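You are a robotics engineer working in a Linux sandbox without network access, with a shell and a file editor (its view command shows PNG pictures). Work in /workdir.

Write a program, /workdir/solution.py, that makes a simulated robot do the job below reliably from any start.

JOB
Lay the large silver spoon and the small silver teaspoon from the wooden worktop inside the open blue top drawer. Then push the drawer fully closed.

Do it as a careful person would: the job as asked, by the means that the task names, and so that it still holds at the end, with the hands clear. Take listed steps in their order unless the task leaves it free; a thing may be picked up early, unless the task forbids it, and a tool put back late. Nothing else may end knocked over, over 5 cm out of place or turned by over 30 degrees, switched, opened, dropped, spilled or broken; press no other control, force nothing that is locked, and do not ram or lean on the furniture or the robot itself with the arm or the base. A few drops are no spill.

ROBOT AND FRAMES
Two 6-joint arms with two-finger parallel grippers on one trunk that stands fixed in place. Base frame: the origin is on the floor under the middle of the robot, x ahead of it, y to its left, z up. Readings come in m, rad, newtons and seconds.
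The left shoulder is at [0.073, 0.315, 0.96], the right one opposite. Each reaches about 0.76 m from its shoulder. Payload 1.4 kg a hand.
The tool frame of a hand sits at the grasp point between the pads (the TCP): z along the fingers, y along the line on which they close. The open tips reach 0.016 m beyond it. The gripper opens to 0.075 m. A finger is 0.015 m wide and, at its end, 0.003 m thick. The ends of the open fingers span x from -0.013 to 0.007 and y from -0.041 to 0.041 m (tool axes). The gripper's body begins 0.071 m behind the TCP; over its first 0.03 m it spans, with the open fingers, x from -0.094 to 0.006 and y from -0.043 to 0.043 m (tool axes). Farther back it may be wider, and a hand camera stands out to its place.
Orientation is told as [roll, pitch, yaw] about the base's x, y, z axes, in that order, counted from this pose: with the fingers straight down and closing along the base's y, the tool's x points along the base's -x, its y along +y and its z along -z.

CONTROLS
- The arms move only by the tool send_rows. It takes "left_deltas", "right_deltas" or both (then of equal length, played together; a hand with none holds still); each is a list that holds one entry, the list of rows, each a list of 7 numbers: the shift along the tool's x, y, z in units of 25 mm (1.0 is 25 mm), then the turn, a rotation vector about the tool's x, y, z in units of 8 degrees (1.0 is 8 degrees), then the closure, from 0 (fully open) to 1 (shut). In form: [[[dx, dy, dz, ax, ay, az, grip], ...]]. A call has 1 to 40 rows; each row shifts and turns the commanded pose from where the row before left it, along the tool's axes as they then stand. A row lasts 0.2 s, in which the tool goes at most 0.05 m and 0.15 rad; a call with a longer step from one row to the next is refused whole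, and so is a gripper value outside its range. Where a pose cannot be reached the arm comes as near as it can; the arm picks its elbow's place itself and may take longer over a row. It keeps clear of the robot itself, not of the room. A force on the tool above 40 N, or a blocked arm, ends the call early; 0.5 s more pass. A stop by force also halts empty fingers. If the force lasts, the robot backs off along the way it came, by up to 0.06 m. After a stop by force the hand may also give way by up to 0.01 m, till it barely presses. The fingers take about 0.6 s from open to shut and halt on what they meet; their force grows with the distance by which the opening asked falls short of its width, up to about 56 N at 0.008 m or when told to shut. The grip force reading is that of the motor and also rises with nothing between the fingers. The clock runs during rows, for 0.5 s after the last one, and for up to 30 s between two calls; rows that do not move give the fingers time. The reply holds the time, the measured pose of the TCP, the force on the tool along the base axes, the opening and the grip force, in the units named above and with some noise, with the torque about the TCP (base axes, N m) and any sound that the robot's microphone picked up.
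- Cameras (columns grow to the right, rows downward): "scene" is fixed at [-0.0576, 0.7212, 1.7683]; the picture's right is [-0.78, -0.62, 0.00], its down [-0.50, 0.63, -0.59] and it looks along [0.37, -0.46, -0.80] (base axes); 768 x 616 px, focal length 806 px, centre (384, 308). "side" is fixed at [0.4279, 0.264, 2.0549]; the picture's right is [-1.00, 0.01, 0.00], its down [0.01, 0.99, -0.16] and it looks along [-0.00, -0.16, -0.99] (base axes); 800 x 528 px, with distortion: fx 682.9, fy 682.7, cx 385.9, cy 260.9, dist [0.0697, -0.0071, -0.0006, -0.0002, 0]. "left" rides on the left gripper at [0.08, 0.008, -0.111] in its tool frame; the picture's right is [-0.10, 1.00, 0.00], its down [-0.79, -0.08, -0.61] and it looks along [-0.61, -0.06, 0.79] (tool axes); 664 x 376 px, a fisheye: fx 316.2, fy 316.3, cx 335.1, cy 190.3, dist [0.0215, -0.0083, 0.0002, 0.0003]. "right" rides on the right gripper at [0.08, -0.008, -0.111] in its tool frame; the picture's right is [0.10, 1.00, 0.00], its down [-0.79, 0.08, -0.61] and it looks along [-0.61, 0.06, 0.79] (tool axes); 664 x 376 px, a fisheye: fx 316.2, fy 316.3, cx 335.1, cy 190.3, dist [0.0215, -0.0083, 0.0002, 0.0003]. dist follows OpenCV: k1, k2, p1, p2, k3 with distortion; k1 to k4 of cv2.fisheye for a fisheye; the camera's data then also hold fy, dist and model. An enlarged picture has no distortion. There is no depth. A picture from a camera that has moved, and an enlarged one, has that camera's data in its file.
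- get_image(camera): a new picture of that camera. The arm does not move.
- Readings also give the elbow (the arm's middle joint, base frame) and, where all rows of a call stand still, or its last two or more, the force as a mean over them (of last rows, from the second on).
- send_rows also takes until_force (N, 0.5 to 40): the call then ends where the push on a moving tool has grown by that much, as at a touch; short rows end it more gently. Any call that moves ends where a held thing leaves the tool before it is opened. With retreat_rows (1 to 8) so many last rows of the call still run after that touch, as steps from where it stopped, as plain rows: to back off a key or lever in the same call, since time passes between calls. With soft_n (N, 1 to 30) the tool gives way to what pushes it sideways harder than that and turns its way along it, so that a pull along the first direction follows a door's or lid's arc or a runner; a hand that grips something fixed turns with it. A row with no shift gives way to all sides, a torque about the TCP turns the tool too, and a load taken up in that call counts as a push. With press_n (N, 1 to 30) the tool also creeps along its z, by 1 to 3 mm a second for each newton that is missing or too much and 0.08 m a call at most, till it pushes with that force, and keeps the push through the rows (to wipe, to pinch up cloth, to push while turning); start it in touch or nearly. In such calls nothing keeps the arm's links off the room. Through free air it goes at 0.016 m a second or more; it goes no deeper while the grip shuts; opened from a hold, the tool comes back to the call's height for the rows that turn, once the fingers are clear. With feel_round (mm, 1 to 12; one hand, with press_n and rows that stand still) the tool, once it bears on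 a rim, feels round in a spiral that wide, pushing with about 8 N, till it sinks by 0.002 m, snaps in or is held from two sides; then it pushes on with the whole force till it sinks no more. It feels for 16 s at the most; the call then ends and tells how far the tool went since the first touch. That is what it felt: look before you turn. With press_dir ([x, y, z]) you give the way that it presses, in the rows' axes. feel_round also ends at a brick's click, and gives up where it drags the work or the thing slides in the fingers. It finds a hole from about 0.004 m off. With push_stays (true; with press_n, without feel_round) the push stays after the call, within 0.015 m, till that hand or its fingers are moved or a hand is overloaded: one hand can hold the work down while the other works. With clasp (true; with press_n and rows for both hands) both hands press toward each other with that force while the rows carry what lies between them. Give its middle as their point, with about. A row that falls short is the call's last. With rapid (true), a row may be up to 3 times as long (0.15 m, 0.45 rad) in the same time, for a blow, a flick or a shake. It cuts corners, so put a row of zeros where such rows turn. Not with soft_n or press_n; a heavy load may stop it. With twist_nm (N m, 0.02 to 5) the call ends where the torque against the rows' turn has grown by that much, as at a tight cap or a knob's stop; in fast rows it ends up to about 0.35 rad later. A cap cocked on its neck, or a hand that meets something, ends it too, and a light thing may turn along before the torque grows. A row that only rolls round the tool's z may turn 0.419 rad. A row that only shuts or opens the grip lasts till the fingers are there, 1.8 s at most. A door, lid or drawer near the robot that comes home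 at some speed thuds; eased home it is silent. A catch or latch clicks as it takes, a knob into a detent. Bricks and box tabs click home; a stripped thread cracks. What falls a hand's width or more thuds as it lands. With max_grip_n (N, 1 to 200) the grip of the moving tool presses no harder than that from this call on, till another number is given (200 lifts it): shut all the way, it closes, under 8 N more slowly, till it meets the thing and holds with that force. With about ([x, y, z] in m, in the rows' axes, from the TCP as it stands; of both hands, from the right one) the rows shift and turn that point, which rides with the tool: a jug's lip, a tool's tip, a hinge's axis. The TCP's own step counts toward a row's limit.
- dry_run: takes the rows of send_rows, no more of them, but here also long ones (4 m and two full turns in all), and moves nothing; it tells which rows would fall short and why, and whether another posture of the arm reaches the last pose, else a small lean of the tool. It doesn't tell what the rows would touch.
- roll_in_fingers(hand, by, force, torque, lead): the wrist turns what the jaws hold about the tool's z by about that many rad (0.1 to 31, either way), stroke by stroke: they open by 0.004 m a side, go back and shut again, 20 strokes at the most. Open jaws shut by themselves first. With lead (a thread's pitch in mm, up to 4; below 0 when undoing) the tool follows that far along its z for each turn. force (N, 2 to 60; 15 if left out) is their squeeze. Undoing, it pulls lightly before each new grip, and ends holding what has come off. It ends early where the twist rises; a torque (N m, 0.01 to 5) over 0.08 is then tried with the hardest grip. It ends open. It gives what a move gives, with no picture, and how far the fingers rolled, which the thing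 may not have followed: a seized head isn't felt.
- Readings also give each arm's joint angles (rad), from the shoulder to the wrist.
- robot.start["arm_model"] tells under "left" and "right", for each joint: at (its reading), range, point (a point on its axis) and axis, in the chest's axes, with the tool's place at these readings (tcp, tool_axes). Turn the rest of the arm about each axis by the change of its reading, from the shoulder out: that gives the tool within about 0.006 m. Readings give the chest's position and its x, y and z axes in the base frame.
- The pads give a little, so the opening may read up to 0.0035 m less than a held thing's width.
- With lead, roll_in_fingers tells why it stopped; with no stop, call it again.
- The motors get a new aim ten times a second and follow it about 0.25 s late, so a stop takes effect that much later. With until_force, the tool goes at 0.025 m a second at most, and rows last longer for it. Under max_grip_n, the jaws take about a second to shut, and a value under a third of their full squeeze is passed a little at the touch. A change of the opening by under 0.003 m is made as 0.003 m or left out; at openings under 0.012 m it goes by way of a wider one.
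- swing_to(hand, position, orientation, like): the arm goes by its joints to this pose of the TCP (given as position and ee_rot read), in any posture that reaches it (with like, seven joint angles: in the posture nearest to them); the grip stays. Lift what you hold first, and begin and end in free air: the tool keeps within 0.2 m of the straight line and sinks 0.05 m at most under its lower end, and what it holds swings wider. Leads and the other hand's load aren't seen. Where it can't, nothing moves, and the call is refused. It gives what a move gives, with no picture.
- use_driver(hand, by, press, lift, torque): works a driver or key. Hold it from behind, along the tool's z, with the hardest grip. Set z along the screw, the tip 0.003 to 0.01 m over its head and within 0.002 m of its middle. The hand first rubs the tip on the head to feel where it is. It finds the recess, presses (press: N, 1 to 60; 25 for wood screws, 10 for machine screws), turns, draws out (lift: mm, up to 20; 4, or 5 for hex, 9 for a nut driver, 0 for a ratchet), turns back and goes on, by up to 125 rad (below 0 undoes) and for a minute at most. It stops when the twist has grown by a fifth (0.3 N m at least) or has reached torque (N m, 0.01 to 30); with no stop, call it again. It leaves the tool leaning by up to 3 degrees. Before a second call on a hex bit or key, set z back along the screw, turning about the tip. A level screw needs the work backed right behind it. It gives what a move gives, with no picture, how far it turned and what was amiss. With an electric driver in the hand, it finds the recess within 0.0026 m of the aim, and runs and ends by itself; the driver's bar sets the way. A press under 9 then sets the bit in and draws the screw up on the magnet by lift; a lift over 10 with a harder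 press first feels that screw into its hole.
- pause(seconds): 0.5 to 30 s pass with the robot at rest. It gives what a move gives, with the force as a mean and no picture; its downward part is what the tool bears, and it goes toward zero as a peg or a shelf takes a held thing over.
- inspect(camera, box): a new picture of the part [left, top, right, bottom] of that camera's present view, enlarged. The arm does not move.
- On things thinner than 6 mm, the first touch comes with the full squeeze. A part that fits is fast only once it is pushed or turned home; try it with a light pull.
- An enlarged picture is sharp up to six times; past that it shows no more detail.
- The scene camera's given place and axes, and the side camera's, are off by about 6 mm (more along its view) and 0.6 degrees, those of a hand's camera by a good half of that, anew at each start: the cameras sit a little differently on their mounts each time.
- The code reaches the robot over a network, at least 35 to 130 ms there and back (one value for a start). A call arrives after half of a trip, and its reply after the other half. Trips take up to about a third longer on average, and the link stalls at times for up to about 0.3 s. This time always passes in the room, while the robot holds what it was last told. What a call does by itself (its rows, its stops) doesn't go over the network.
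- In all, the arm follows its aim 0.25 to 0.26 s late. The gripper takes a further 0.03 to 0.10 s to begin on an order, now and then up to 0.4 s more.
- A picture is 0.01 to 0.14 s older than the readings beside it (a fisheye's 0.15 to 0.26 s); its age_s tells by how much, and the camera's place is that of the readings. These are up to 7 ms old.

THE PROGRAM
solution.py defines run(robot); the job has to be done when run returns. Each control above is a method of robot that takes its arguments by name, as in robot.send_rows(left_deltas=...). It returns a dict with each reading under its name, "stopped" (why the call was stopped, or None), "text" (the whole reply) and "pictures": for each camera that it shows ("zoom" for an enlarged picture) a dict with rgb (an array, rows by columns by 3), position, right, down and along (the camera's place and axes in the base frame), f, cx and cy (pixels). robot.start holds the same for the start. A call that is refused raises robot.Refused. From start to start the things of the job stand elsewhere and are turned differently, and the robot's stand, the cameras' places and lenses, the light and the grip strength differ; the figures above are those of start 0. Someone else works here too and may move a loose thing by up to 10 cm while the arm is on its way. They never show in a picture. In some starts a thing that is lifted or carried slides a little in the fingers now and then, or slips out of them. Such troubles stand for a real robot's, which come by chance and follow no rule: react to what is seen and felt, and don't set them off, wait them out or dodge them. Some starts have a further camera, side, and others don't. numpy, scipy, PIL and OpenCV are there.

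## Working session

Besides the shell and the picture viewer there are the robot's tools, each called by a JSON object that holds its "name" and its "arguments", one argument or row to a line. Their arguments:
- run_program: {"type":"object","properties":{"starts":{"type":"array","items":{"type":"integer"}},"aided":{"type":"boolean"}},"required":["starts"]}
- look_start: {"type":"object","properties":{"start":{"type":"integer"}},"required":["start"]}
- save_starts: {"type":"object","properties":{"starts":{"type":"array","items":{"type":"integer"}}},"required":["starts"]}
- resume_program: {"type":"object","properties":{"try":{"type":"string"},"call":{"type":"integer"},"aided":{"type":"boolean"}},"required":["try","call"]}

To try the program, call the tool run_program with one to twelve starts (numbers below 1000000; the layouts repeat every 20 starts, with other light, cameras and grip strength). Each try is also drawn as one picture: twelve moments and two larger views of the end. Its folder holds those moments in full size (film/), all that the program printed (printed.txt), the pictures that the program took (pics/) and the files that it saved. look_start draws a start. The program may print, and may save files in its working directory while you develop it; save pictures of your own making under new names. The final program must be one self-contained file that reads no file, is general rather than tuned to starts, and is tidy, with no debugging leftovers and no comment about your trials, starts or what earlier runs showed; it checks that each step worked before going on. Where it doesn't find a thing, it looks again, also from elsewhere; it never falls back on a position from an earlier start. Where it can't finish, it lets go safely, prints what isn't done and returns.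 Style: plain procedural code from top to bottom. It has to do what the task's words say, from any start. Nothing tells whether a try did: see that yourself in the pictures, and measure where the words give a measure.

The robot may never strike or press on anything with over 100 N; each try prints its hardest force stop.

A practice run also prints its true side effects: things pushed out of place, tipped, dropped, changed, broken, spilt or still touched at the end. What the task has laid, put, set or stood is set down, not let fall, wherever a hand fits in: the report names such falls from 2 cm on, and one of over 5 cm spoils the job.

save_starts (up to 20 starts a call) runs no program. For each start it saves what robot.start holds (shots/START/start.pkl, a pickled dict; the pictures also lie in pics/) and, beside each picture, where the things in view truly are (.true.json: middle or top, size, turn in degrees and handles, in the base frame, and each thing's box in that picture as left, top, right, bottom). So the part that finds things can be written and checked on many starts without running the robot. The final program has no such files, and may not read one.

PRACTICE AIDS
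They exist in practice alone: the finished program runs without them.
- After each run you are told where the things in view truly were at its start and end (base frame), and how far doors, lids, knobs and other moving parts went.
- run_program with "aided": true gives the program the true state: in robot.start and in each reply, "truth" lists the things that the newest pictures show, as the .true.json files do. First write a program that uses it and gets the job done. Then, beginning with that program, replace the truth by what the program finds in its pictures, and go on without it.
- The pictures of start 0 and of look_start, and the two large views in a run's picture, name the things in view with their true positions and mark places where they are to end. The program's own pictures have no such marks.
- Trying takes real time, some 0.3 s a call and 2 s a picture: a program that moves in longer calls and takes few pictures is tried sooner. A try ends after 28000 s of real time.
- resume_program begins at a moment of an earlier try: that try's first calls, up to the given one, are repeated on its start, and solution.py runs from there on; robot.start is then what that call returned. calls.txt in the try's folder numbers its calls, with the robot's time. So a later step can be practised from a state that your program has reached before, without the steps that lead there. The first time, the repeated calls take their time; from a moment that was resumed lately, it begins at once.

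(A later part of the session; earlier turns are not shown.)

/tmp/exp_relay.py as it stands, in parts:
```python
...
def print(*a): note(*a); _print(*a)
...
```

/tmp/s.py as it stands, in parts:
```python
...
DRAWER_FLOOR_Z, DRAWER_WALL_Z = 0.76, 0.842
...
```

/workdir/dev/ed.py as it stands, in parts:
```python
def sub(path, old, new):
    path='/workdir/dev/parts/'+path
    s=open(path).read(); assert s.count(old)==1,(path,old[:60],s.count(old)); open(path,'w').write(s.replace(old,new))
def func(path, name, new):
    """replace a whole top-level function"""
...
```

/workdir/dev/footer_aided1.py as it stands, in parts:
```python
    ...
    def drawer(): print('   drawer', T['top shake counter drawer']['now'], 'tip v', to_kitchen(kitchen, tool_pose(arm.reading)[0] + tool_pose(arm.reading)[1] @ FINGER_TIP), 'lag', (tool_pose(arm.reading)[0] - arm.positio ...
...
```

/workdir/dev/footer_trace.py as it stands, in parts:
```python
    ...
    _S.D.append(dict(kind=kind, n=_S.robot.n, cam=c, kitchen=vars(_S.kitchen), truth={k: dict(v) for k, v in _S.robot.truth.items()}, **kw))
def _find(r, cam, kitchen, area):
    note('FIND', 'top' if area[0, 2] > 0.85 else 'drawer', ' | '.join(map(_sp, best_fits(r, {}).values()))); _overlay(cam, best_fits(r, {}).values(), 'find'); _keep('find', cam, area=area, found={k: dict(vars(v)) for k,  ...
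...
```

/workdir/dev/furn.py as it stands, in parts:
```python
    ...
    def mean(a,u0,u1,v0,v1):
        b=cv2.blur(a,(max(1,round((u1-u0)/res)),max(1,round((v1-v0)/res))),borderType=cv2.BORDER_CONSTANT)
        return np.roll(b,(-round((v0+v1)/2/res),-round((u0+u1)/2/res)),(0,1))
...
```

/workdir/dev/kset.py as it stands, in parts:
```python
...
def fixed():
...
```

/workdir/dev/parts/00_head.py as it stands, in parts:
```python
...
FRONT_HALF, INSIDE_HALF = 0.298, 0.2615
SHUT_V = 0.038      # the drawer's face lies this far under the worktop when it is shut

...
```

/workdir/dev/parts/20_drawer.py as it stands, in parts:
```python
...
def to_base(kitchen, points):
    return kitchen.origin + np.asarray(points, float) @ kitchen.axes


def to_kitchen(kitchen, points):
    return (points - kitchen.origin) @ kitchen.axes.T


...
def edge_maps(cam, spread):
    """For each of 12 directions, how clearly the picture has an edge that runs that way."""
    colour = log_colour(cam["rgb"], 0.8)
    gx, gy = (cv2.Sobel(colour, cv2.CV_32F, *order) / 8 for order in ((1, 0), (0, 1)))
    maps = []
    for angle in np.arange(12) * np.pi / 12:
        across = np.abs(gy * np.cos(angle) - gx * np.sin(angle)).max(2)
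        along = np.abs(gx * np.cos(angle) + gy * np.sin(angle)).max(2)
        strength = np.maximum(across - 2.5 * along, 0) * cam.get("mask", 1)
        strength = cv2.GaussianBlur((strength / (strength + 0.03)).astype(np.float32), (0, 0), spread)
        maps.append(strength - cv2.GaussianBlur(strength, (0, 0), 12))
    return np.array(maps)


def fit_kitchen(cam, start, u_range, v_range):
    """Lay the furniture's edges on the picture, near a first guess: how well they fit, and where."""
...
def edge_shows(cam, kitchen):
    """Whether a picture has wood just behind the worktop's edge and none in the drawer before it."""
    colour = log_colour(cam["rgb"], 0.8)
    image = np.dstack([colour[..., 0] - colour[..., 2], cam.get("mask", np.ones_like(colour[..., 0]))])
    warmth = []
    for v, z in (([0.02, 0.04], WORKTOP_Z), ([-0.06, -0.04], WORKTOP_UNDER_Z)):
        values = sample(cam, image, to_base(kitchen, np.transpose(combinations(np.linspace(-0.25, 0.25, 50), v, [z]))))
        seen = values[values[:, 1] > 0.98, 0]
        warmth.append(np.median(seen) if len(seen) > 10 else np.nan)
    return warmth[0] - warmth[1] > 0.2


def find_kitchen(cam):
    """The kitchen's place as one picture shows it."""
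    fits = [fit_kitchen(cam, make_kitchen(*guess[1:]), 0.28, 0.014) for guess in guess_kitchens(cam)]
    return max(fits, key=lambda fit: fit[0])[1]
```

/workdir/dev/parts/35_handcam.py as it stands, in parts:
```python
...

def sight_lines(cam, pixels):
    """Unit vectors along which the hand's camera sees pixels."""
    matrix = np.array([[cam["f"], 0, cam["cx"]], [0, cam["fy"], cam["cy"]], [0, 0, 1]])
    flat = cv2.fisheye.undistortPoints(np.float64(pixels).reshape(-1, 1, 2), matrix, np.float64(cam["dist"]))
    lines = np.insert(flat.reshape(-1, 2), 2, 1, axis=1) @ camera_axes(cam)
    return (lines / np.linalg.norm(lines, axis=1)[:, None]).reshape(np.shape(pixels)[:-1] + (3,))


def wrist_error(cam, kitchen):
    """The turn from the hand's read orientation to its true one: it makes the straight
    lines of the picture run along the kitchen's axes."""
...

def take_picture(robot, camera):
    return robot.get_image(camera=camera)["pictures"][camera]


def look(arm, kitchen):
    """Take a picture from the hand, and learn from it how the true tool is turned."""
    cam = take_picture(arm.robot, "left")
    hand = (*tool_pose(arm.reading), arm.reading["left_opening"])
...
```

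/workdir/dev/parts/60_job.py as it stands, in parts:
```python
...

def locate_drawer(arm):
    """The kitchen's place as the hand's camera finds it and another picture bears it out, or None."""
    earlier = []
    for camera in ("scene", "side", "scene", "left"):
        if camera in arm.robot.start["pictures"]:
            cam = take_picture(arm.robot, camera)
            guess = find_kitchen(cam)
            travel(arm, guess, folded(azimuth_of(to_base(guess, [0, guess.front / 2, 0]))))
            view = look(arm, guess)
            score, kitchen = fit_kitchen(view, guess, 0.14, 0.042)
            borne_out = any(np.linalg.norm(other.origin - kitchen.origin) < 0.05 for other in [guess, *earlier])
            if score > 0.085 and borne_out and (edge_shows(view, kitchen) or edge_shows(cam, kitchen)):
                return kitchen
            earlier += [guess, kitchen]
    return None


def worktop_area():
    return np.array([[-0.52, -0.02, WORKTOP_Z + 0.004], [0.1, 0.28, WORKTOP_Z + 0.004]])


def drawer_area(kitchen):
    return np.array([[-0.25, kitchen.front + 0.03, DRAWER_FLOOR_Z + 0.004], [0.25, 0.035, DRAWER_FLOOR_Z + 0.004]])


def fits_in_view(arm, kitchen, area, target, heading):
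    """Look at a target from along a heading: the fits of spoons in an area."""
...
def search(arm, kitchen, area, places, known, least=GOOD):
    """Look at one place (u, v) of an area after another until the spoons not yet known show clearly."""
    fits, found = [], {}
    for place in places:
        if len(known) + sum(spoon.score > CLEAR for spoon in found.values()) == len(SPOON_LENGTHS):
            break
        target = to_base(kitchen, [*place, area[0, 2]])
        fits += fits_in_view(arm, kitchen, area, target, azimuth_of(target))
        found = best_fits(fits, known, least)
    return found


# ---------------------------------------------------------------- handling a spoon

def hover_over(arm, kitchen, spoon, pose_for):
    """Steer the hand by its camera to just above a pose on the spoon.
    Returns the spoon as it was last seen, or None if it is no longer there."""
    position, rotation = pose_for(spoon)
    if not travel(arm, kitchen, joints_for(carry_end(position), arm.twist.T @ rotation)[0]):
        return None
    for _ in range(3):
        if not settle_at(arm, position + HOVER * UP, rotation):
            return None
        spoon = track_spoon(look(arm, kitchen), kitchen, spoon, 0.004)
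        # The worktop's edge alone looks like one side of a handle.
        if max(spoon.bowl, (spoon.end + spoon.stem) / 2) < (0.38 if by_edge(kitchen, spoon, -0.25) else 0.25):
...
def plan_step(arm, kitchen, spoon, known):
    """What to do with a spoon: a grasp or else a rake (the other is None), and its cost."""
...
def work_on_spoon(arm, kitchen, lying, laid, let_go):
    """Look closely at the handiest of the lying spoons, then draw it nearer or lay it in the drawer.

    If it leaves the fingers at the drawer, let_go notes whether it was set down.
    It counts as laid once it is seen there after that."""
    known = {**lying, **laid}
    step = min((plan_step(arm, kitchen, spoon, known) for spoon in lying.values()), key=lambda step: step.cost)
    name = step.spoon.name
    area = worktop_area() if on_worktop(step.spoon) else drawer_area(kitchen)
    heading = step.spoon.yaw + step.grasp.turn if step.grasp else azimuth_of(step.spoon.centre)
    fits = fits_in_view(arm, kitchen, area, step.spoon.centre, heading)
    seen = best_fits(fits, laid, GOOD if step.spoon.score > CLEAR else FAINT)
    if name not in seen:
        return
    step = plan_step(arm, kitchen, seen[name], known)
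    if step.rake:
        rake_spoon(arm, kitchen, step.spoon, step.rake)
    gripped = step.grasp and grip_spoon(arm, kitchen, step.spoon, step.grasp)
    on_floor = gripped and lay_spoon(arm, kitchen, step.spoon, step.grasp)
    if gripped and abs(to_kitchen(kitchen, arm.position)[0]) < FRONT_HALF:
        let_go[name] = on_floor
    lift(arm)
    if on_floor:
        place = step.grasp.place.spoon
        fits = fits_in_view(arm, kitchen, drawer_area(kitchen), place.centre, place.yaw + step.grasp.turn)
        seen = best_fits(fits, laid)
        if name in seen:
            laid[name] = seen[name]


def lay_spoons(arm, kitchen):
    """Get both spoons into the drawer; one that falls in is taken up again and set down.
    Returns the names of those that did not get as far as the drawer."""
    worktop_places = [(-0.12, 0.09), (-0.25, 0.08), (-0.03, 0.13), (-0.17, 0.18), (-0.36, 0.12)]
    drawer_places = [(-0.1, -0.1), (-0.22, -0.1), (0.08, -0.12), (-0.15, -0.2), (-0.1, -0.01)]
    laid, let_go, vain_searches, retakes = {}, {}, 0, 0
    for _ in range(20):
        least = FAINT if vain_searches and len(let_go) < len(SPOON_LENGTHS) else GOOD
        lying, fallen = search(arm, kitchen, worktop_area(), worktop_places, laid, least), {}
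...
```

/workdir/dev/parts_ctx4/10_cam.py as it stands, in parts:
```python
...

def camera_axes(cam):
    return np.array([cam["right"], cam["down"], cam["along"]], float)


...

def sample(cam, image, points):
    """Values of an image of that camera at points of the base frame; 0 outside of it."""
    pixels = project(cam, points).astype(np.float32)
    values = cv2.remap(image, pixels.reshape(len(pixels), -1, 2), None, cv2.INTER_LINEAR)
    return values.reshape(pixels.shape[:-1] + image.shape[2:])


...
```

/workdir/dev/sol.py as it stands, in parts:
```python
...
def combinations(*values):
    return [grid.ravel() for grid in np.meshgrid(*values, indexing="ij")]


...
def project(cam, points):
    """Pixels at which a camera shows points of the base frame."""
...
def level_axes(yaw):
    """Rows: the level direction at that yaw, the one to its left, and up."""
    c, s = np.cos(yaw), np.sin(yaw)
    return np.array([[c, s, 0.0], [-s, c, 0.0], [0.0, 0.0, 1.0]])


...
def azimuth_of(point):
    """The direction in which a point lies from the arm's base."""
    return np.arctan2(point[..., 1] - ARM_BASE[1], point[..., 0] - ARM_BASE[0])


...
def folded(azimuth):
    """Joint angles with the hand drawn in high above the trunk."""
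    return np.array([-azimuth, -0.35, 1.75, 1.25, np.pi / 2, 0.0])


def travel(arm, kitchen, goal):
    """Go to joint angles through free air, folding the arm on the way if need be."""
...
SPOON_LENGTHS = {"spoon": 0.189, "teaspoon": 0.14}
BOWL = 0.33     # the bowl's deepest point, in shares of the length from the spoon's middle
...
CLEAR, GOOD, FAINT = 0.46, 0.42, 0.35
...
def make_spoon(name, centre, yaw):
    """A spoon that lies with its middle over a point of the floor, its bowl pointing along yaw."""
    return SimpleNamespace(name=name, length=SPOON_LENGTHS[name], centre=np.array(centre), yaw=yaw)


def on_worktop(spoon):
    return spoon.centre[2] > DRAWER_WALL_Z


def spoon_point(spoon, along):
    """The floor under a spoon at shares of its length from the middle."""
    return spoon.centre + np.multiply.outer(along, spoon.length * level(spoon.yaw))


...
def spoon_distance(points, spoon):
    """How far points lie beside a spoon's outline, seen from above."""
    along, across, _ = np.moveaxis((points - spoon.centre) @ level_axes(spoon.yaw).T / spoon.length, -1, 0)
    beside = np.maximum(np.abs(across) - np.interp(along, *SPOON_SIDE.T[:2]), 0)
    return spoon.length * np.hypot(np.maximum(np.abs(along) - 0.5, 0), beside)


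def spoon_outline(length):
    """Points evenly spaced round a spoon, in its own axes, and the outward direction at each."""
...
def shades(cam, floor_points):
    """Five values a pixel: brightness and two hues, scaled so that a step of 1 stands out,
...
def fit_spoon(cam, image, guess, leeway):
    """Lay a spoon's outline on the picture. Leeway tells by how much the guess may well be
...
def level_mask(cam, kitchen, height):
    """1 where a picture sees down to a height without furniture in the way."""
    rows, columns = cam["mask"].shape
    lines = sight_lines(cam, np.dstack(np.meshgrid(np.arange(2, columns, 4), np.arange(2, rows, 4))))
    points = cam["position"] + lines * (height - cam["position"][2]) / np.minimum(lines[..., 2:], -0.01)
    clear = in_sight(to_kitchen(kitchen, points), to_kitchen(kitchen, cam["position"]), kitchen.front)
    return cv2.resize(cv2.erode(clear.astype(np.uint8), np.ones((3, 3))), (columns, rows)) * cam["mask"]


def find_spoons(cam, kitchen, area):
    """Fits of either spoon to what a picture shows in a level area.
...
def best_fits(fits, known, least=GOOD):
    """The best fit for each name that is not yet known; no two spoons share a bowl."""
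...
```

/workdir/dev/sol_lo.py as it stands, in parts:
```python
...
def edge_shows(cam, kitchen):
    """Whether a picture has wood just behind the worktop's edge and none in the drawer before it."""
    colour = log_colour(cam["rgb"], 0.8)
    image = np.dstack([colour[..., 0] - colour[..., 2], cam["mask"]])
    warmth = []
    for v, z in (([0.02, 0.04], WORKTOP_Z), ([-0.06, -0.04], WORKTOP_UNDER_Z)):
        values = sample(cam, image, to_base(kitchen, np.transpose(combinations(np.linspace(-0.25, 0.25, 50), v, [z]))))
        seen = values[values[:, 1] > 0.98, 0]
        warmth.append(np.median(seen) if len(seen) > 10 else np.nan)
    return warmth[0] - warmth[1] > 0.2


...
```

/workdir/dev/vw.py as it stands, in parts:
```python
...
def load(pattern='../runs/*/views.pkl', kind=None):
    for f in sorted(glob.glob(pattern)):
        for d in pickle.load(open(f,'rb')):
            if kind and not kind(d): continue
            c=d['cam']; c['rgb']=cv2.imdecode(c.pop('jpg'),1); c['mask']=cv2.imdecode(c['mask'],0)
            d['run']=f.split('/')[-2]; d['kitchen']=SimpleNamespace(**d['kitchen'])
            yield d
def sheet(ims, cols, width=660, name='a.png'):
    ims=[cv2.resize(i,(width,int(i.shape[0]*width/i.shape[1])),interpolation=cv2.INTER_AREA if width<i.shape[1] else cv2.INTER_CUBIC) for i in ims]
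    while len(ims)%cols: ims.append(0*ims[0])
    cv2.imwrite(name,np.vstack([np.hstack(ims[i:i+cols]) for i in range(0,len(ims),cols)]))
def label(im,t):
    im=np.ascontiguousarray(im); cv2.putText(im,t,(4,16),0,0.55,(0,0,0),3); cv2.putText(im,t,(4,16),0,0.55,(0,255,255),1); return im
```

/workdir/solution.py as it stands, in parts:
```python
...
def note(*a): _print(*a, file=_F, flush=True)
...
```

```bash
cd /workdir/dev && cat vw.py && cat > t_317b.py <<'E'
import os; os.environ['OMP_NUM_THREADS']='1'
import sys,pickle,sol; from sol import *
from vw import load
np.set_printoptions(precision=2,suppress=True,linewidth=200)
seen=set()
for d in load('../runs/025_start317/views.pkl',lambda d:d['kind']=='find'):
    if d['n'] in range(26,36) or d['n'] in range(65,82): continue
    K=d['kitchen']; top=d['area'][0,2]>0.85; cam=d['cam']; area=d['area']
    fits=find_spoons(cam,K,area)
    TS={n:make_spoon(n,[*t['centre'][:2],area[0,2]],np.radians(t['yaw'])) for n,t in d['truth'].items() if n in SPOON_LENGTHS and (t['centre'][2]>0.85)==top}
    def ok(s): t=TS.get(s.name); return t and np.linalg.norm((s.centre-t.centre)[:2])<0.03 and np.cos(s.yaw-t.yaw)>0.97
    floor = np.transpose(combinations(*np.linspace(*area, 30).T[:2], area[0, 2:])); image=shades(cam,to_base(K,floor))
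    print(d['n'],'top' if top else 'drw',{n:(round(float(max([s.score for s in fits if s.name==n and ok(s)],default=0)),2),round(float(fit_spoon(cam,image,TS[n],[0.05,0.05,0.008,0.3]).score),2)) for n in TS},'false %.2f'%max([s.score for s in fits if not ok(s)],default=0))
E
python3 t_317b.py
```

```text
import pickle, glob, cv2, numpy as np, os
from types import SimpleNamespace
def load(pattern='../runs/*/views.pkl', kind=None):
    for f in sorted(glob.glob(pattern)):
        for d in pickle.load(open(f,'rb')):
            if kind and not kind(d): continue
            c=d['cam']; c['rgb']=cv2.imdecode(c.pop('jpg'),1); c['mask']=cv2.imdecode(c['mask'],0)
            d['run']=f.split('/')[-2]; d['kitchen']=SimpleNamespace(**d['kitchen'])
            yield d
def sheet(ims, cols, width=660, name='a.png'):
    ims=[cv2.resize(i,(width,int(i.shape[0]*width/i.shape[1])),interpolation=cv2.INTER_AREA if width<i.shape[1] else cv2.INTER_CUBIC) for i in ims]
    while len(ims)%cols: ims.append(0*ims[0])
    cv2.imwrite(name,np.vstack([np.hstack(ims[i:i+cols]) for i in range(0,len(ims),cols)]))
def label(im,t):
    im=np.ascontiguousarray(im); cv2.putText(im,t,(4,16),0,0.55,(0,0,0),3); cv2.putText(im,t,(4,16),0,0.55,(0,255,255),1); return im
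6 top {'spoon': (0.0, 0.25), 'teaspoon': (0.29, 0.33)} false 0.36
8 top {'spoon': (0.0, 0.04), 'teaspoon': (0.0, 0.22)} false 0.32
10 top {'spoon': (0.0, 0.29), 'teaspoon': (0.0, 0.06)} false 0.31
12 top {'spoon': (0.39, 0.19), 'teaspoon': (0.35, 0.38)} false 0.34
14 top {'spoon': (0.0, 0.2), 'teaspoon': (0.0, 0.21)} false 0.29
16 drw {} false 0.32
18 drw {} false 0.25
20 drw {} false 0.55
22 drw {} false 0.20
24 drw {} false 0.24
36 top {'spoon': (0.36, 0.36), 'teaspoon': (0.31, 0.31)} false 0.38
53 top {'spoon': (0.2, 0.42), 'teaspoon': (0.0, 0.21)} false 0.39
55 top {'spoon': (0.44, 0.43), 'teaspoon': (0.0, 0.18)} false 0.39
57 top {'spoon': (0.0, 0.31), 'teaspoon': (0.0, 0.02)} false 0.30
59 top {'spoon': (0.49, 0.49), 'teaspoon': (0.0, 0.28)} false 0.40
61 top {'spoon': (0.41, 0.4), 'teaspoon': (0.31, 0.31)} false 0.32
63 top {'spoon': (0.5, 0.5), 'teaspoon': (0.0, 0.29)} false 0.40
83 top {'spoon': (0.42, 0.42), 'teaspoon': (0.33, 0.32)} false 0.33
108 drw {'spoon': (0.21, 0.22)} false 0.26
110 top {'teaspoon': (0.3, 0.3)} false 0.36
112 top {'teaspoon': (0.0, 0.22)} false 0.31
114 top {'teaspoon': (0.0, 0.03)} false 0.28
116 top {'teaspoon': (0.0, 0.26)} false 0.30
118 top {'teaspoon': (0.0, 0.22)} false 0.29
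120 drw {'spoon': (0.17, 0.15)} false 0.33
122 drw {'spoon': (0.0, 0.01)} false 0.29
124 drw {'spoon': (0.23, 0.24)} false 0.55
126 drw {'spoon': (0.23, 0.23)} false 0.22
128 drw {'spoon': (0.41, 0.41)} false 0.44
```

```bash
cd /workdir/dev && cat > t_far_v.py <<'E'
from kset import *
from vw import sheet,label
R={r['name']:r for r in sum([pickle.load(open('/tmp/far%d.pkl'%k,'rb')) for k in (0,1)],[])}
F=[]
for name,cam,T in fixed():
    r=R[name]; TS=[make_spoon(n,p,np.radians(y)) for n,(p,y) in r['truth'].items()]
    f=[s for s in r['fits'] if all(spoon_distance(spoon_point(s,BOWL),t)>0.025 for t in TS)]
    if not f: continue
    s=max(f,key=lambda s:s.score)
    if s.score<0.47: continue
    im=cam['rgb'][:,:,::-1].copy(); Q=project(cam, s.centre + spoon_outline(s.length)[0] @ level_axes(s.yaw))
    for q in Q[::3]: im[int(np.clip(q[1],0,im.shape[0]-1)),int(np.clip(q[0],0,im.shape[1]-1))]=(0,0,255)
    im=cv2.getRectSubPix(im,(170,170),tuple(map(float,Q.mean(0))))
    F.append((s.score,label(im,'%s %.2f'%(name[-8:],s.score))))
    print('%.2f'%s.score,np.round(to_kitchen(T,s.centre)[:2],2),end='; ')
F.sort(key=lambda x:-x[0]); sheet([i for _,i in F[:35]],7,190)
E
python3 t_far_v.py
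```

```text
0.54 [-0.51  0.1 ]; 0.48 [-0.46 -0.01]; 0.48 [-0.3   0.13]; 0.50 [-0.53 -0.01]; 0.53 [-0.52  0.1 ]; 0.51 [-0.39 -0.01]; 0.49 [-0.31  0.12]; 0.49 [-0.4   0.03]; 0.49 [-0.21  0.11]; 0.50 [-0.39 -0.02]; 0.47 [-0.4  -0.02]; 0.55 [-0.31  0.01]; 0.53 [-0.37 -0.02]; 0.52 [-0.38 -0.01]; 0.53 [-0.47 -0.02]; 0.52 [-0.51  0.19]; 0.48 [-0.41 -0.01]; 0.47 [-0.49 -0.06]; 0.48 [-0.5 -0. ]; 0.54 [-0.36 -0.01]; 0.49 [-0.52  0.1 ]; 0.49 [-0.34 -0.01]; 0.51 [-0.1  -0.01]; 0.50 [-0.33 -0.  ]; 0.55 [-0.48 -0.01]; 0.51 [-0.37 -0.02]; 0.52 [-0.48  0.21]; 0.57 [-0.42 -0.02]; 0.49 [-0.33 -0.01]; 0.51 [-0.48 -0.01]; 0.48 [-0.5  -0.02]; 0.48 [-0.38 -0.01]; 0.48 [-0.11  0.09]; 0.51 [-0.51  0.1 ]; 0.49 [-0.49 -0.02]; 0.53 [-0.49 -0.03]; 0.55 [-0.31 -0.02]; 0.48 [-0.5  -0.01]; 0.50 [ 0.05 -0.01]; 0.53 [-0.21  0.02]; 0.47 [-0.26  0.  ]; 0.48 [-0.5  -0.02]; 0.48 [-0.47  0.26]; 
```

View /workdir/dev/a.png

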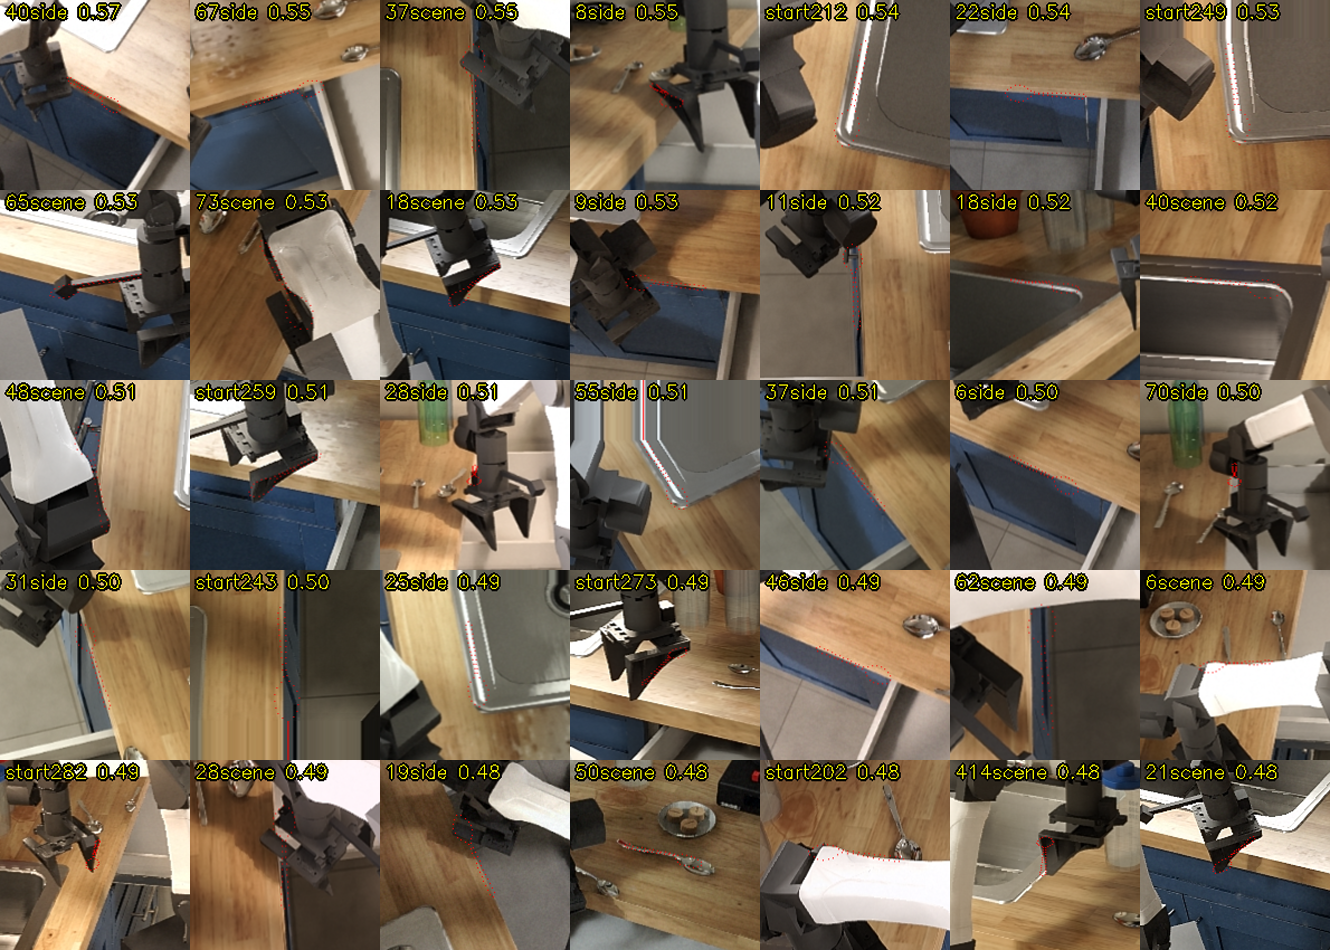

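```bash
cd /workdir/dev && rm -rf parts_ctx6 && cp -r parts parts_ctx6 && python3 - <<'E'
from ed import *
sub('20_drawer.py', """cam.get("mask", np.ones_like(colour[..., 0]))])""", """cam["mask"]])""")
sub('20_drawer.py', """ * cam.get("mask", 1)""", """ * cam["mask"]""")
func('35_handcam.py', 'sight_lines', '')
sub('10_cam.py', """def sample(cam, image, points):""", '''def sight_lines(cam, pixels):
    """Unit vectors along which a camera sees pixels."""
    matrix = np.array([[cam["f"], 0, cam["cx"]], [0, cam.get("fy", cam["f"]), cam["cy"]], [0, 0, 1]])
    undistort = cv2.fisheye.undistortPoints if cam.get("model") == "fisheye" else cv2.undistortPoints
    flat = undistort(np.float64(pixels).reshape(-1, 1, 2), matrix, np.float64(cam.get("dist", np.zeros(5))))
    lines = np.insert(flat.reshape(-1, 2), 2, 1, axis=1) @ camera_axes(cam)
    return (lines / np.linalg.norm(lines, axis=1)[:, None]).reshape(np.shape(pixels)[:-1] + (3,))


def sample(cam, image, points):''')
func('35_handcam.py', 'take_picture', '')
sub('10_cam.py', """def camera_axes(cam):""", '''def take_picture(robot, camera):
    """A new picture with its camera's data, and a mask that hides nothing."""
    cam = robot.get_image(camera=camera)["pictures"][camera]
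    return {**cam, "mask": np.ones(cam["rgb"].shape[:2], np.uint8)}


def camera_axes(cam):''')
func('60_job.py', 'locate_drawer', '''
def locate_drawer(arm):
    """The kitchen's place once the hand's camera and another picture agree on it, or None.
    The hand's fit is the one used, unless its picture does not show the worktop's edge."""
    earlier = []
    for camera in ("scene", "side", "scene", "left"):
        if camera in arm.robot.start["pictures"]:
            cam = take_picture(arm.robot, camera)
            guess = find_kitchen(cam)
            draw_in(arm, guess)
            view = look(arm, guess)
            score, kitchen = fit_kitchen(view, guess, 0.14, 0.042)
            agreeing = [other for other in [guess, *earlier] if np.linalg.norm(other.origin - kitchen.origin) < 0.05]
            if score > 0.085 and agreeing:
                if edge_shows(view, kitchen):
                    return kitchen
                if edge_shows(cam, agreeing[0]):
                    return agreeing[0]
            earlier += [guess, kitchen]
    return None
''')
sub('60_job.py', """def locate_drawer(arm):""", '''def draw_in(arm, kitchen):
    """Fold the arm, its camera facing the drawer."""
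    travel(arm, kitchen, folded(azimuth_of(to_base(kitchen, [0, kitchen.front / 2, 0]))))


def locate_drawer(arm):''')
sub('60_job.py', """        found = best_fits(fits, known, least)
    return found
""", '''        found = best_fits(fits, known, least)
    return found


def search_from_afar(arm, kitchen, area, known):
    """The spoons not yet known that the fixed cameras show clearly in an area.
    Fits off the worktop's edge or at the sink are left out, as the rims there look alike."""
    draw_in(arm, kitchen)
    fits = []
    for camera in ("scene", "side"):
        if camera in arm.robot.start["pictures"]:
            cam = take_picture(arm.robot, camera)
            shown = fit_kitchen(cam, kitchen, 0.035, 0.028)[1]
            fits += [spoon for spoon in find_spoons(cam, shown, area)
                     if not on_worktop(spoon) or np.all(to_kitchen(shown, spoon.centre)[:2] > [SINK_U, 0.0])]
    return best_fits(fits, known, CLEAR)
''')
sub('00_head.py', """SHUT_V = 0.038 """, """SINK_U = -0.44
SHUT_V = 0.038 """)
sub('60_job.py', """    seen = best_fits(fits, laid, GOOD if step.spoon.score > CLEAR else FAINT)
    if name not in seen:
        return
    step = plan_step(arm, kitchen, seen[name], known)
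""", """    sure = step.spoon.score > CLEAR
    seen = best_fits(fits, laid, GOOD if sure else FAINT)
    if name in seen:
        step = plan_step(arm, kitchen, seen[name], known)
    elif not sure:
        return
""")
func('60_job.py', 'lay_spoons', '''
def find_on_worktop(arm, kitchen, laid, thorough):
    """The spoons that lie on the worktop. A thorough search begins with the fixed cameras
    and takes faint fits too."""
    places = [(-0.12, 0.09), (-0.25, 0.08), (-0.03, 0.13), (-0.17, 0.18), (-0.36, 0.12)]
    found = search_from_afar(arm, kitchen, worktop_area(), laid) if thorough else {}
    return found | search(arm, kitchen, worktop_area(), places, laid | found, FAINT if thorough else GOOD)


def lay_spoons(arm, kitchen):
    pass
''')
E
grep -n "def lay_spoons" -B3 -A6 parts/60_job.py; git -C /workdir status 2>/dev/null | head -1; sed -n '/^def lay_spoons/,/^# ---/p' parts_ctx6/60_job.py
```

```text
216-    return found | search(arm, kitchen, worktop_area(), places, laid | found, FAINT if thorough else GOOD)
217-
218-
219:def lay_spoons(arm, kitchen):
220-    pass
221-
222-
223-# ---------------------------------------------------------------- shutting the drawer
224-
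225-def push_home(arm, kitchen):
def lay_spoons(arm, kitchen):
    """Get both spoons into the drawer; one that falls in is taken up again and set down.
    Returns the names of those that did not get as far as the drawer."""
    worktop_places = [(-0.12, 0.09), (-0.25, 0.08), (-0.03, 0.13), (-0.17, 0.18), (-0.36, 0.12)]
    drawer_places = [(-0.1, -0.1), (-0.22, -0.1), (0.08, -0.12), (-0.15, -0.2), (-0.1, -0.01)]
    laid, let_go, vain_searches, retakes = {}, {}, 0, 0
    for _ in range(20):
        least = FAINT if vain_searches and len(let_go) < len(SPOON_LENGTHS) else GOOD
        lying, fallen = search(arm, kitchen, worktop_area(), worktop_places, laid, least), {}
        let_go = {name: rested for name, rested in let_go.items() if name not in lying}
        for name, spoon in search(arm, kitchen, drawer_area(kitchen), drawer_places, {**laid, **lying}).items():
            rested = let_go.setdefault(name, False)
            if not rested and retakes < 6 and plan_step(arm, kitchen, spoon, laid).cost < np.inf:
                fallen[name] = spoon
            else:
                laid[name] = spoon
        if fallen or lying:
            work_on_spoon(arm, kitchen, fallen or lying, laid, let_go)
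            retakes += bool(fallen)
        else:
            vain_searches += 1
        if len(laid) == len(SPOON_LENGTHS) or vain_searches == 2:
            break
    for name, rested in let_go.items():
        if name not in laid:
            print(f"Not sure: the {name} left the fingers at the drawer and was not seen again.")
        elif not rested:
            print(f"Not done: the {name} fell into the drawer and could not be taken up again to be set down.")
        else:
            print(f"The {name} lies in the drawer.")
    return [name for name in SPOON_LENGTHS if name not in let_go]


# ---------------------------------------------------------------- shutting the drawer
```

```bash
cd /workdir/dev && python3 - <<'E'
from ed import *
func('60_job.py', 'find_on_worktop', '')
func('60_job.py', 'search', '')
func('60_job.py', 'search_from_afar', '''
def fits_from_afar(arm, kitchen, area):
    """The fits of spoons in an area by the fixed cameras. Those off the worktop's edge
    or at the sink are left out, as the rims there look alike."""
    draw_in(arm, kitchen)
    fits = []
    for camera in ("scene", "side"):
        if camera in arm.robot.start["pictures"]:
            cam = take_picture(arm.robot, camera)
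            shown = fit_kitchen(cam, kitchen, 0.035, 0.028)[1]
            fits += [spoon for spoon in find_spoons(cam, shown, area)
                     if not on_worktop(spoon) or np.all(to_kitchen(shown, spoon.centre)[:2] > [SINK_U, 0.0])]
    return fits


def search(arm, kitchen, area, known, afar, least=GOOD):
    """Look at one place of an area after another until the spoons not yet known show clearly.
    With afar, the fixed cameras then look for those that are still missing."""
    fits, found = [], {}
    for place in WORKTOP_PLACES if area[0, 2] > DRAWER_WALL_Z else DRAWER_PLACES:
        if len(known) + sum(spoon.score > CLEAR for spoon in found.values()) == len(SPOON_LENGTHS):
            break
        target = to_base(kitchen, [*place, area[0, 2]])
        fits += fits_in_view(arm, kitchen, area, target, azimuth_of(target))
        found = best_fits(fits, known, GOOD)
    if afar and len(known | found) < len(SPOON_LENGTHS):
        found |= best_fits(fits_from_afar(arm, kitchen, area), known | found, CLEAR)
    return found | best_fits(fits, known | found, least)
''')
sub('60_job.py', """def draw_in(arm, kitchen):""", """# Places (u, v) at which the hand's camera looks for spoons, the likeliest first.
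WORKTOP_PLACES = [(-0.12, 0.09), (-0.25, 0.08), (-0.03, 0.13), (-0.17, 0.18), (-0.36, 0.12)]
DRAWER_PLACES = [(-0.1, -0.1), (-0.22, -0.1), (0.08, -0.12), (-0.15, -0.2), (-0.1, -0.01)]


def draw_in(arm, kitchen):""")
func('60_job.py', 'lay_spoons', '''
def lay_spoons(arm, kitchen):
    """Get both spoons into the drawer; one that falls in is taken up again and set down.
    Returns the names of those that did not get as far as the drawer.

    Each vain search makes the next one more thorough. A spoon that the hand never brought
    to the drawer is believed to be there only if the fixed cameras miss it on the worktop too."""
    laid, let_go, vain_searches, retakes = {}, {}, 0, 0
    for _ in range(20):
        afar = vain_searches > 0
        least = FAINT if vain_searches > 1 and len(let_go) < len(SPOON_LENGTHS) else GOOD
        lying, fallen = search(arm, kitchen, worktop_area(), laid, afar, least), {}
        let_go = {name: rested for name, rested in let_go.items() if name not in lying}
        for name, spoon in search(arm, kitchen, drawer_area(kitchen), laid | lying, afar).items():
            if name in let_go or afar:
                rested = let_go.setdefault(name, False)
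                retake = not rested and retakes < 6 and plan_step(arm, kitchen, spoon, laid).cost < np.inf
                (fallen if retake else laid)[name] = spoon
        if fallen or lying:
            work_on_spoon(arm, kitchen, fallen or lying, laid, let_go)
            retakes += bool(fallen)
        else:
            vain_searches += 1
        if len(laid) == len(SPOON_LENGTHS) or vain_searches == 3:
            break
    for name, rested in let_go.items():
        if name not in laid:
            print(f"Not sure: the {name} left the fingers at the drawer and was not seen again.")
        elif not rested:
            print(f"Not done: the {name} fell into the drawer and could not be taken up again to be set down.")
        else:
            print(f"The {name} lies in the drawer.")
    return [name for name in SPOON_LENGTHS if name not in let_go]
''')
E
sed -i "s/def _find(r, cam, kitchen, area):/def _find(r, cam, kitchen, area):\n    if cam.get('model') != 'fisheye': note('AFAR')/" footer_trace.py
cat > footer_bright.py <<'E'

_take = take_picture
def take_picture(robot, camera):
    cam = _take(robot, camera)
    if camera == 'left':
        if not hasattr(_S, 'gain'): _S.gain = 1.0 if (cam['rgb'][..., 0] > 250).mean() > 0.3 else 225 / cam['rgb'].mean(); note('GAIN', _S.gain)
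        cam['rgb'] = np.clip(cam['rgb'] * _S.gain, 0, 255).astype(np.uint8)
    return cam
E
sh build.sh; cat footer_bright.py >> ../solution.py; cat parts/*.py | awk 'length>120'; grep -n "^$" -c parts/35_handcam.py; python3 - <<'E'
import re
for f in ('10_cam','35_handcam','60_job'):
    s=open('/workdir/dev/parts/%s.py'%f).read(); print(f,len(re.findall(r'\n{4,}',s)), len(re.findall(r'[^\n]\n{1,2}def ',s)))
E
```

```text
19
10_cam 0 2
35_handcam 0 0
60_job 0 3
```

{"name": "run_program", "arguments": {
  "starts": [317,400,403,409],
  "aided": true
}}

```text
start 317: the program ran to its end; ended at 478 s after 208 calls; force stops 0; side effects: none; picture: runs/027_start317/film.png
truly, at the start (base frame, m): spoon middle [0.764, 0.124, 0.919], turned -36.0 degrees; top shake counter drawer inside top [0.71, 0.027, 0.76], turned -45.0 degrees; teaspoon middle [0.636, 0.189, 0.917], turned -126.0 degrees; top shake counter drawer middle [0.663, -0.02, 0.778], slid to 0.32 (shut 0.0, open 0.475); gym towel middle [0.614, -0.465, 1.132], its own corners [[0.709, -0.363, 1.019], [0.515, -0.546, 1.032], [0.526, -0.564, 1.026], [0.716, -0.38, 1.037]], 12% lying open; shaker cup middle [0.693, 0.481, 0.985], turned 135.0 degrees
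truly, at the end (base frame, m): spoon middle [0.876, 0.225, 0.768], turned -42.0 degrees; teaspoon middle [0.764, 0.234, 0.767], turned 154.0 degrees; top shake counter drawer middle [0.89, 0.206, 0.778], slid to -0.0 (shut 0.0, open 0.475); gym towel middle [0.614, -0.465, 1.132], its own corners [[0.709, -0.363, 1.019], [0.515, -0.546, 1.032], [0.526, -0.564, 1.026], [0.716, -0.38, 1.037]], 12% lying open
truly, parts that move: top shake counter drawer slides from 0 (shut) to 475 (open) mm: 320 at the start, 0 to 320 on the way, -0 at the end; shake mixer power switch slides from 0 (shut) to 16 (open) mm: 0 at the start, 0 to 0 on the way, 0 at the end; second shake counter drawer slides from 0 (shut) to 475 (open) mm: 0 at the start, 0 to 0 on the way, 0 at the end; shake mixer cup holder turns from 0 (shut) to 360 (open) degrees: -0 at the start, -0 to -0 on the way, -0 at the end
The teaspoon lies in the drawer.
The spoon lies in the drawer.
The drawer is shut.
rake grip- grip+ set_+ rake grip+ set_+ push+ calls 208 t 478.3

start 400: the program ran to its end; ended at 35 s after 13 calls; force stops 0; side effects: none; picture: runs/027_start400/film.png
truly, at the start (base frame, m): spoon middle [0.582, 0.353, 0.919], turned 121.0 degrees; top shake counter drawer inside top [0.64, 0.168, 0.76], turned -45.0 degrees; teaspoon middle [0.553, 0.277, 0.917], turned 135.0 degrees; top shake counter drawer middle [0.593, 0.121, 0.778], slid to 0.32 (shut 0.0, open 0.475); gym towel middle [0.543, -0.324, 1.132], its own corners [[0.639, -0.222, 1.019], [0.444, -0.405, 1.032], [0.455, -0.423, 1.026], [0.645, -0.238, 1.037]], 12% lying open; shaker cup middle [0.622, 0.622, 0.985], turned 135.0 degrees
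truly, at the end (base frame, m): spoon middle [0.582, 0.353, 0.919], turned 121.0 degrees; top shake counter drawer inside top [0.64, 0.168, 0.76], turned -45.0 degrees; teaspoon middle [0.553, 0.277, 0.917], turned 135.0 degrees; top shake counter drawer middle [0.593, 0.121, 0.778], slid to 0.32 (shut 0.0, open 0.475); gym towel middle [0.543, -0.324, 1.132], its own corners [[0.639, -0.222, 1.019], [0.444, -0.405, 1.032], [0.455, -0.423, 1.026], [0.645, -0.238, 1.037]], 12% lying open
truly, parts that move: top shake counter drawer slides from 0 (shut) to 475 (open) mm: 320 at the start, 320 to 320 on the way, 320 at the end
Not done: the open drawer was not found; nothing was moved.
 calls 13 t 34.8

start 403: the program ran to its end; ended at 204 s after 99 calls; force stops 0; side effects: none; picture: runs/027_start403/film.png
truly, at the start (base frame, m): spoon middle [0.634, 0.229, 0.919], turned 146.0 degrees; top shake counter drawer inside top [0.64, 0.027, 0.76], turned -45.0 degrees; teaspoon middle [0.648, 0.104, 0.917], turned -47.0 degrees; top shake counter drawer middle [0.593, -0.02, 0.778], slid to 0.32 (shut 0.0, open 0.475); gym towel middle [0.543, -0.465, 1.132], its own corners [[0.639, -0.363, 1.019], [0.444, -0.546, 1.032], [0.455, -0.564, 1.026], [0.645, -0.38, 1.037]], 12% lying open; shaker cup middle [0.622, 0.481, 0.985], turned 135.0 degrees; whey tablet middle [0.73, 0.281, 0.922], turned 135.0 degrees; shaker lid middle [0.622, 0.481, 1.077], turned 135.0 degrees; whey tablet middle [0.74, 0.243, 0.922], turned -175.0 degrees; whey tablet dish middle [0.746, 0.265, 0.917], turned 135.0 degrees
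truly, at the end (base frame, m): spoon middle [0.741, 0.211, 0.769], turned 135.0 degrees; teaspoon middle [0.821, 0.21, 0.767], turned -46.0 degrees; top shake counter drawer middle [0.819, 0.206, 0.778], slid to -0.0 (shut 0.0, open 0.475); gym towel middle [0.543, -0.465, 1.132], its own corners [[0.639, -0.363, 1.019], [0.444, -0.546, 1.032], [0.455, -0.564, 1.026], [0.645, -0.38, 1.037]], 12% lying open
truly, parts that move: top shake counter drawer slides from 0 (shut) to 475 (open) mm: 320 at the start, 0 to 320.1 on the way, -0 at the end; shake mixer power switch slides from 0 (shut) to 16 (open) mm: 0 at the start, 0 to 0 on the way, 0 at the end; second shake counter drawer slides from 0 (shut) to 475 (open) mm: 0 at the start, 0 to 0 on the way, 0 at the end; shake mixer cup holder turns from 0 (shut) to 360 (open) degrees: -0 at the start, -0 to -0 on the way, -0 at the end; third shake counter drawer slides from 0 (shut) to 475 (open) mm: 0 at the start, 0 to 0 on the way, 0 at the end
The teaspoon lies in the drawer.
The spoon lies in the drawer.
The drawer is shut.
grip+ set_+ grip+ set_+ push+ calls 99 t 203.6

start 409: the program ran to its end; ended at 443 s after 220 calls; force stops 0; side effects: none; picture: runs/027_start409/film.png
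truly, at the start (base frame, m): spoon middle [0.677, 0.118, 0.919], turned -33.0 degrees; top shake counter drawer inside top [0.71, 0.027, 0.76], turned -45.0 degrees; teaspoon middle [0.735, 0.165, 0.917], turned 138.0 degrees; top shake counter drawer middle [0.663, -0.02, 0.778], slid to 0.32 (shut 0.0, open 0.475); gym towel middle [0.614, -0.465, 1.132], its own corners [[0.709, -0.363, 1.019], [0.515, -0.546, 1.032], [0.526, -0.564, 1.026], [0.716, -0.38, 1.037]], 12% lying open; shaker cup middle [0.693, 0.481, 0.985], turned 135.0 degrees
truly, at the end (base frame, m): spoon middle [0.91, 0.188, 0.768], turned -25.0 degrees; teaspoon middle [0.796, 0.163, 0.767], turned 158.0 degrees; top shake counter drawer middle [0.89, 0.206, 0.778], slid to -0.0 (shut 0.0, open 0.475); gym towel middle [0.614, -0.465, 1.132], its own corners [[0.709, -0.363, 1.019], [0.515, -0.546, 1.032], [0.526, -0.564, 1.026], [0.716, -0.38, 1.037]], 12% lying open
truly, parts that move: top shake counter drawer slides from 0 (shut) to 475 (open) mm: 320 at the start, 0 to 320 on the way, -0 at the end; shake mixer power switch slides from 0 (shut) to 16 (open) mm: 0 at the start, 0 to 0 on the way, 0 at the end; shake mixer cup holder turns from 0 (shut) to 360 (open) degrees: -0 at the start, -0 to -0 on the way, -0 at the end; second shake counter drawer slides from 0 (shut) to 475 (open) mm: 0 at the start, 0 to 0 on the way, 0 at the end; third shake counter drawer slides from 0 (shut) to 475 (open) mm: 0 at the start, 0 to 0 on the way, 0 at the end
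The spoon lies in the drawer.
The teaspoon lies in the drawer.
The drawer is shut.
grip- rake grip+ set_- rake grip+ set_+ grip+ set_+ push+ calls 220 t 443.0
```

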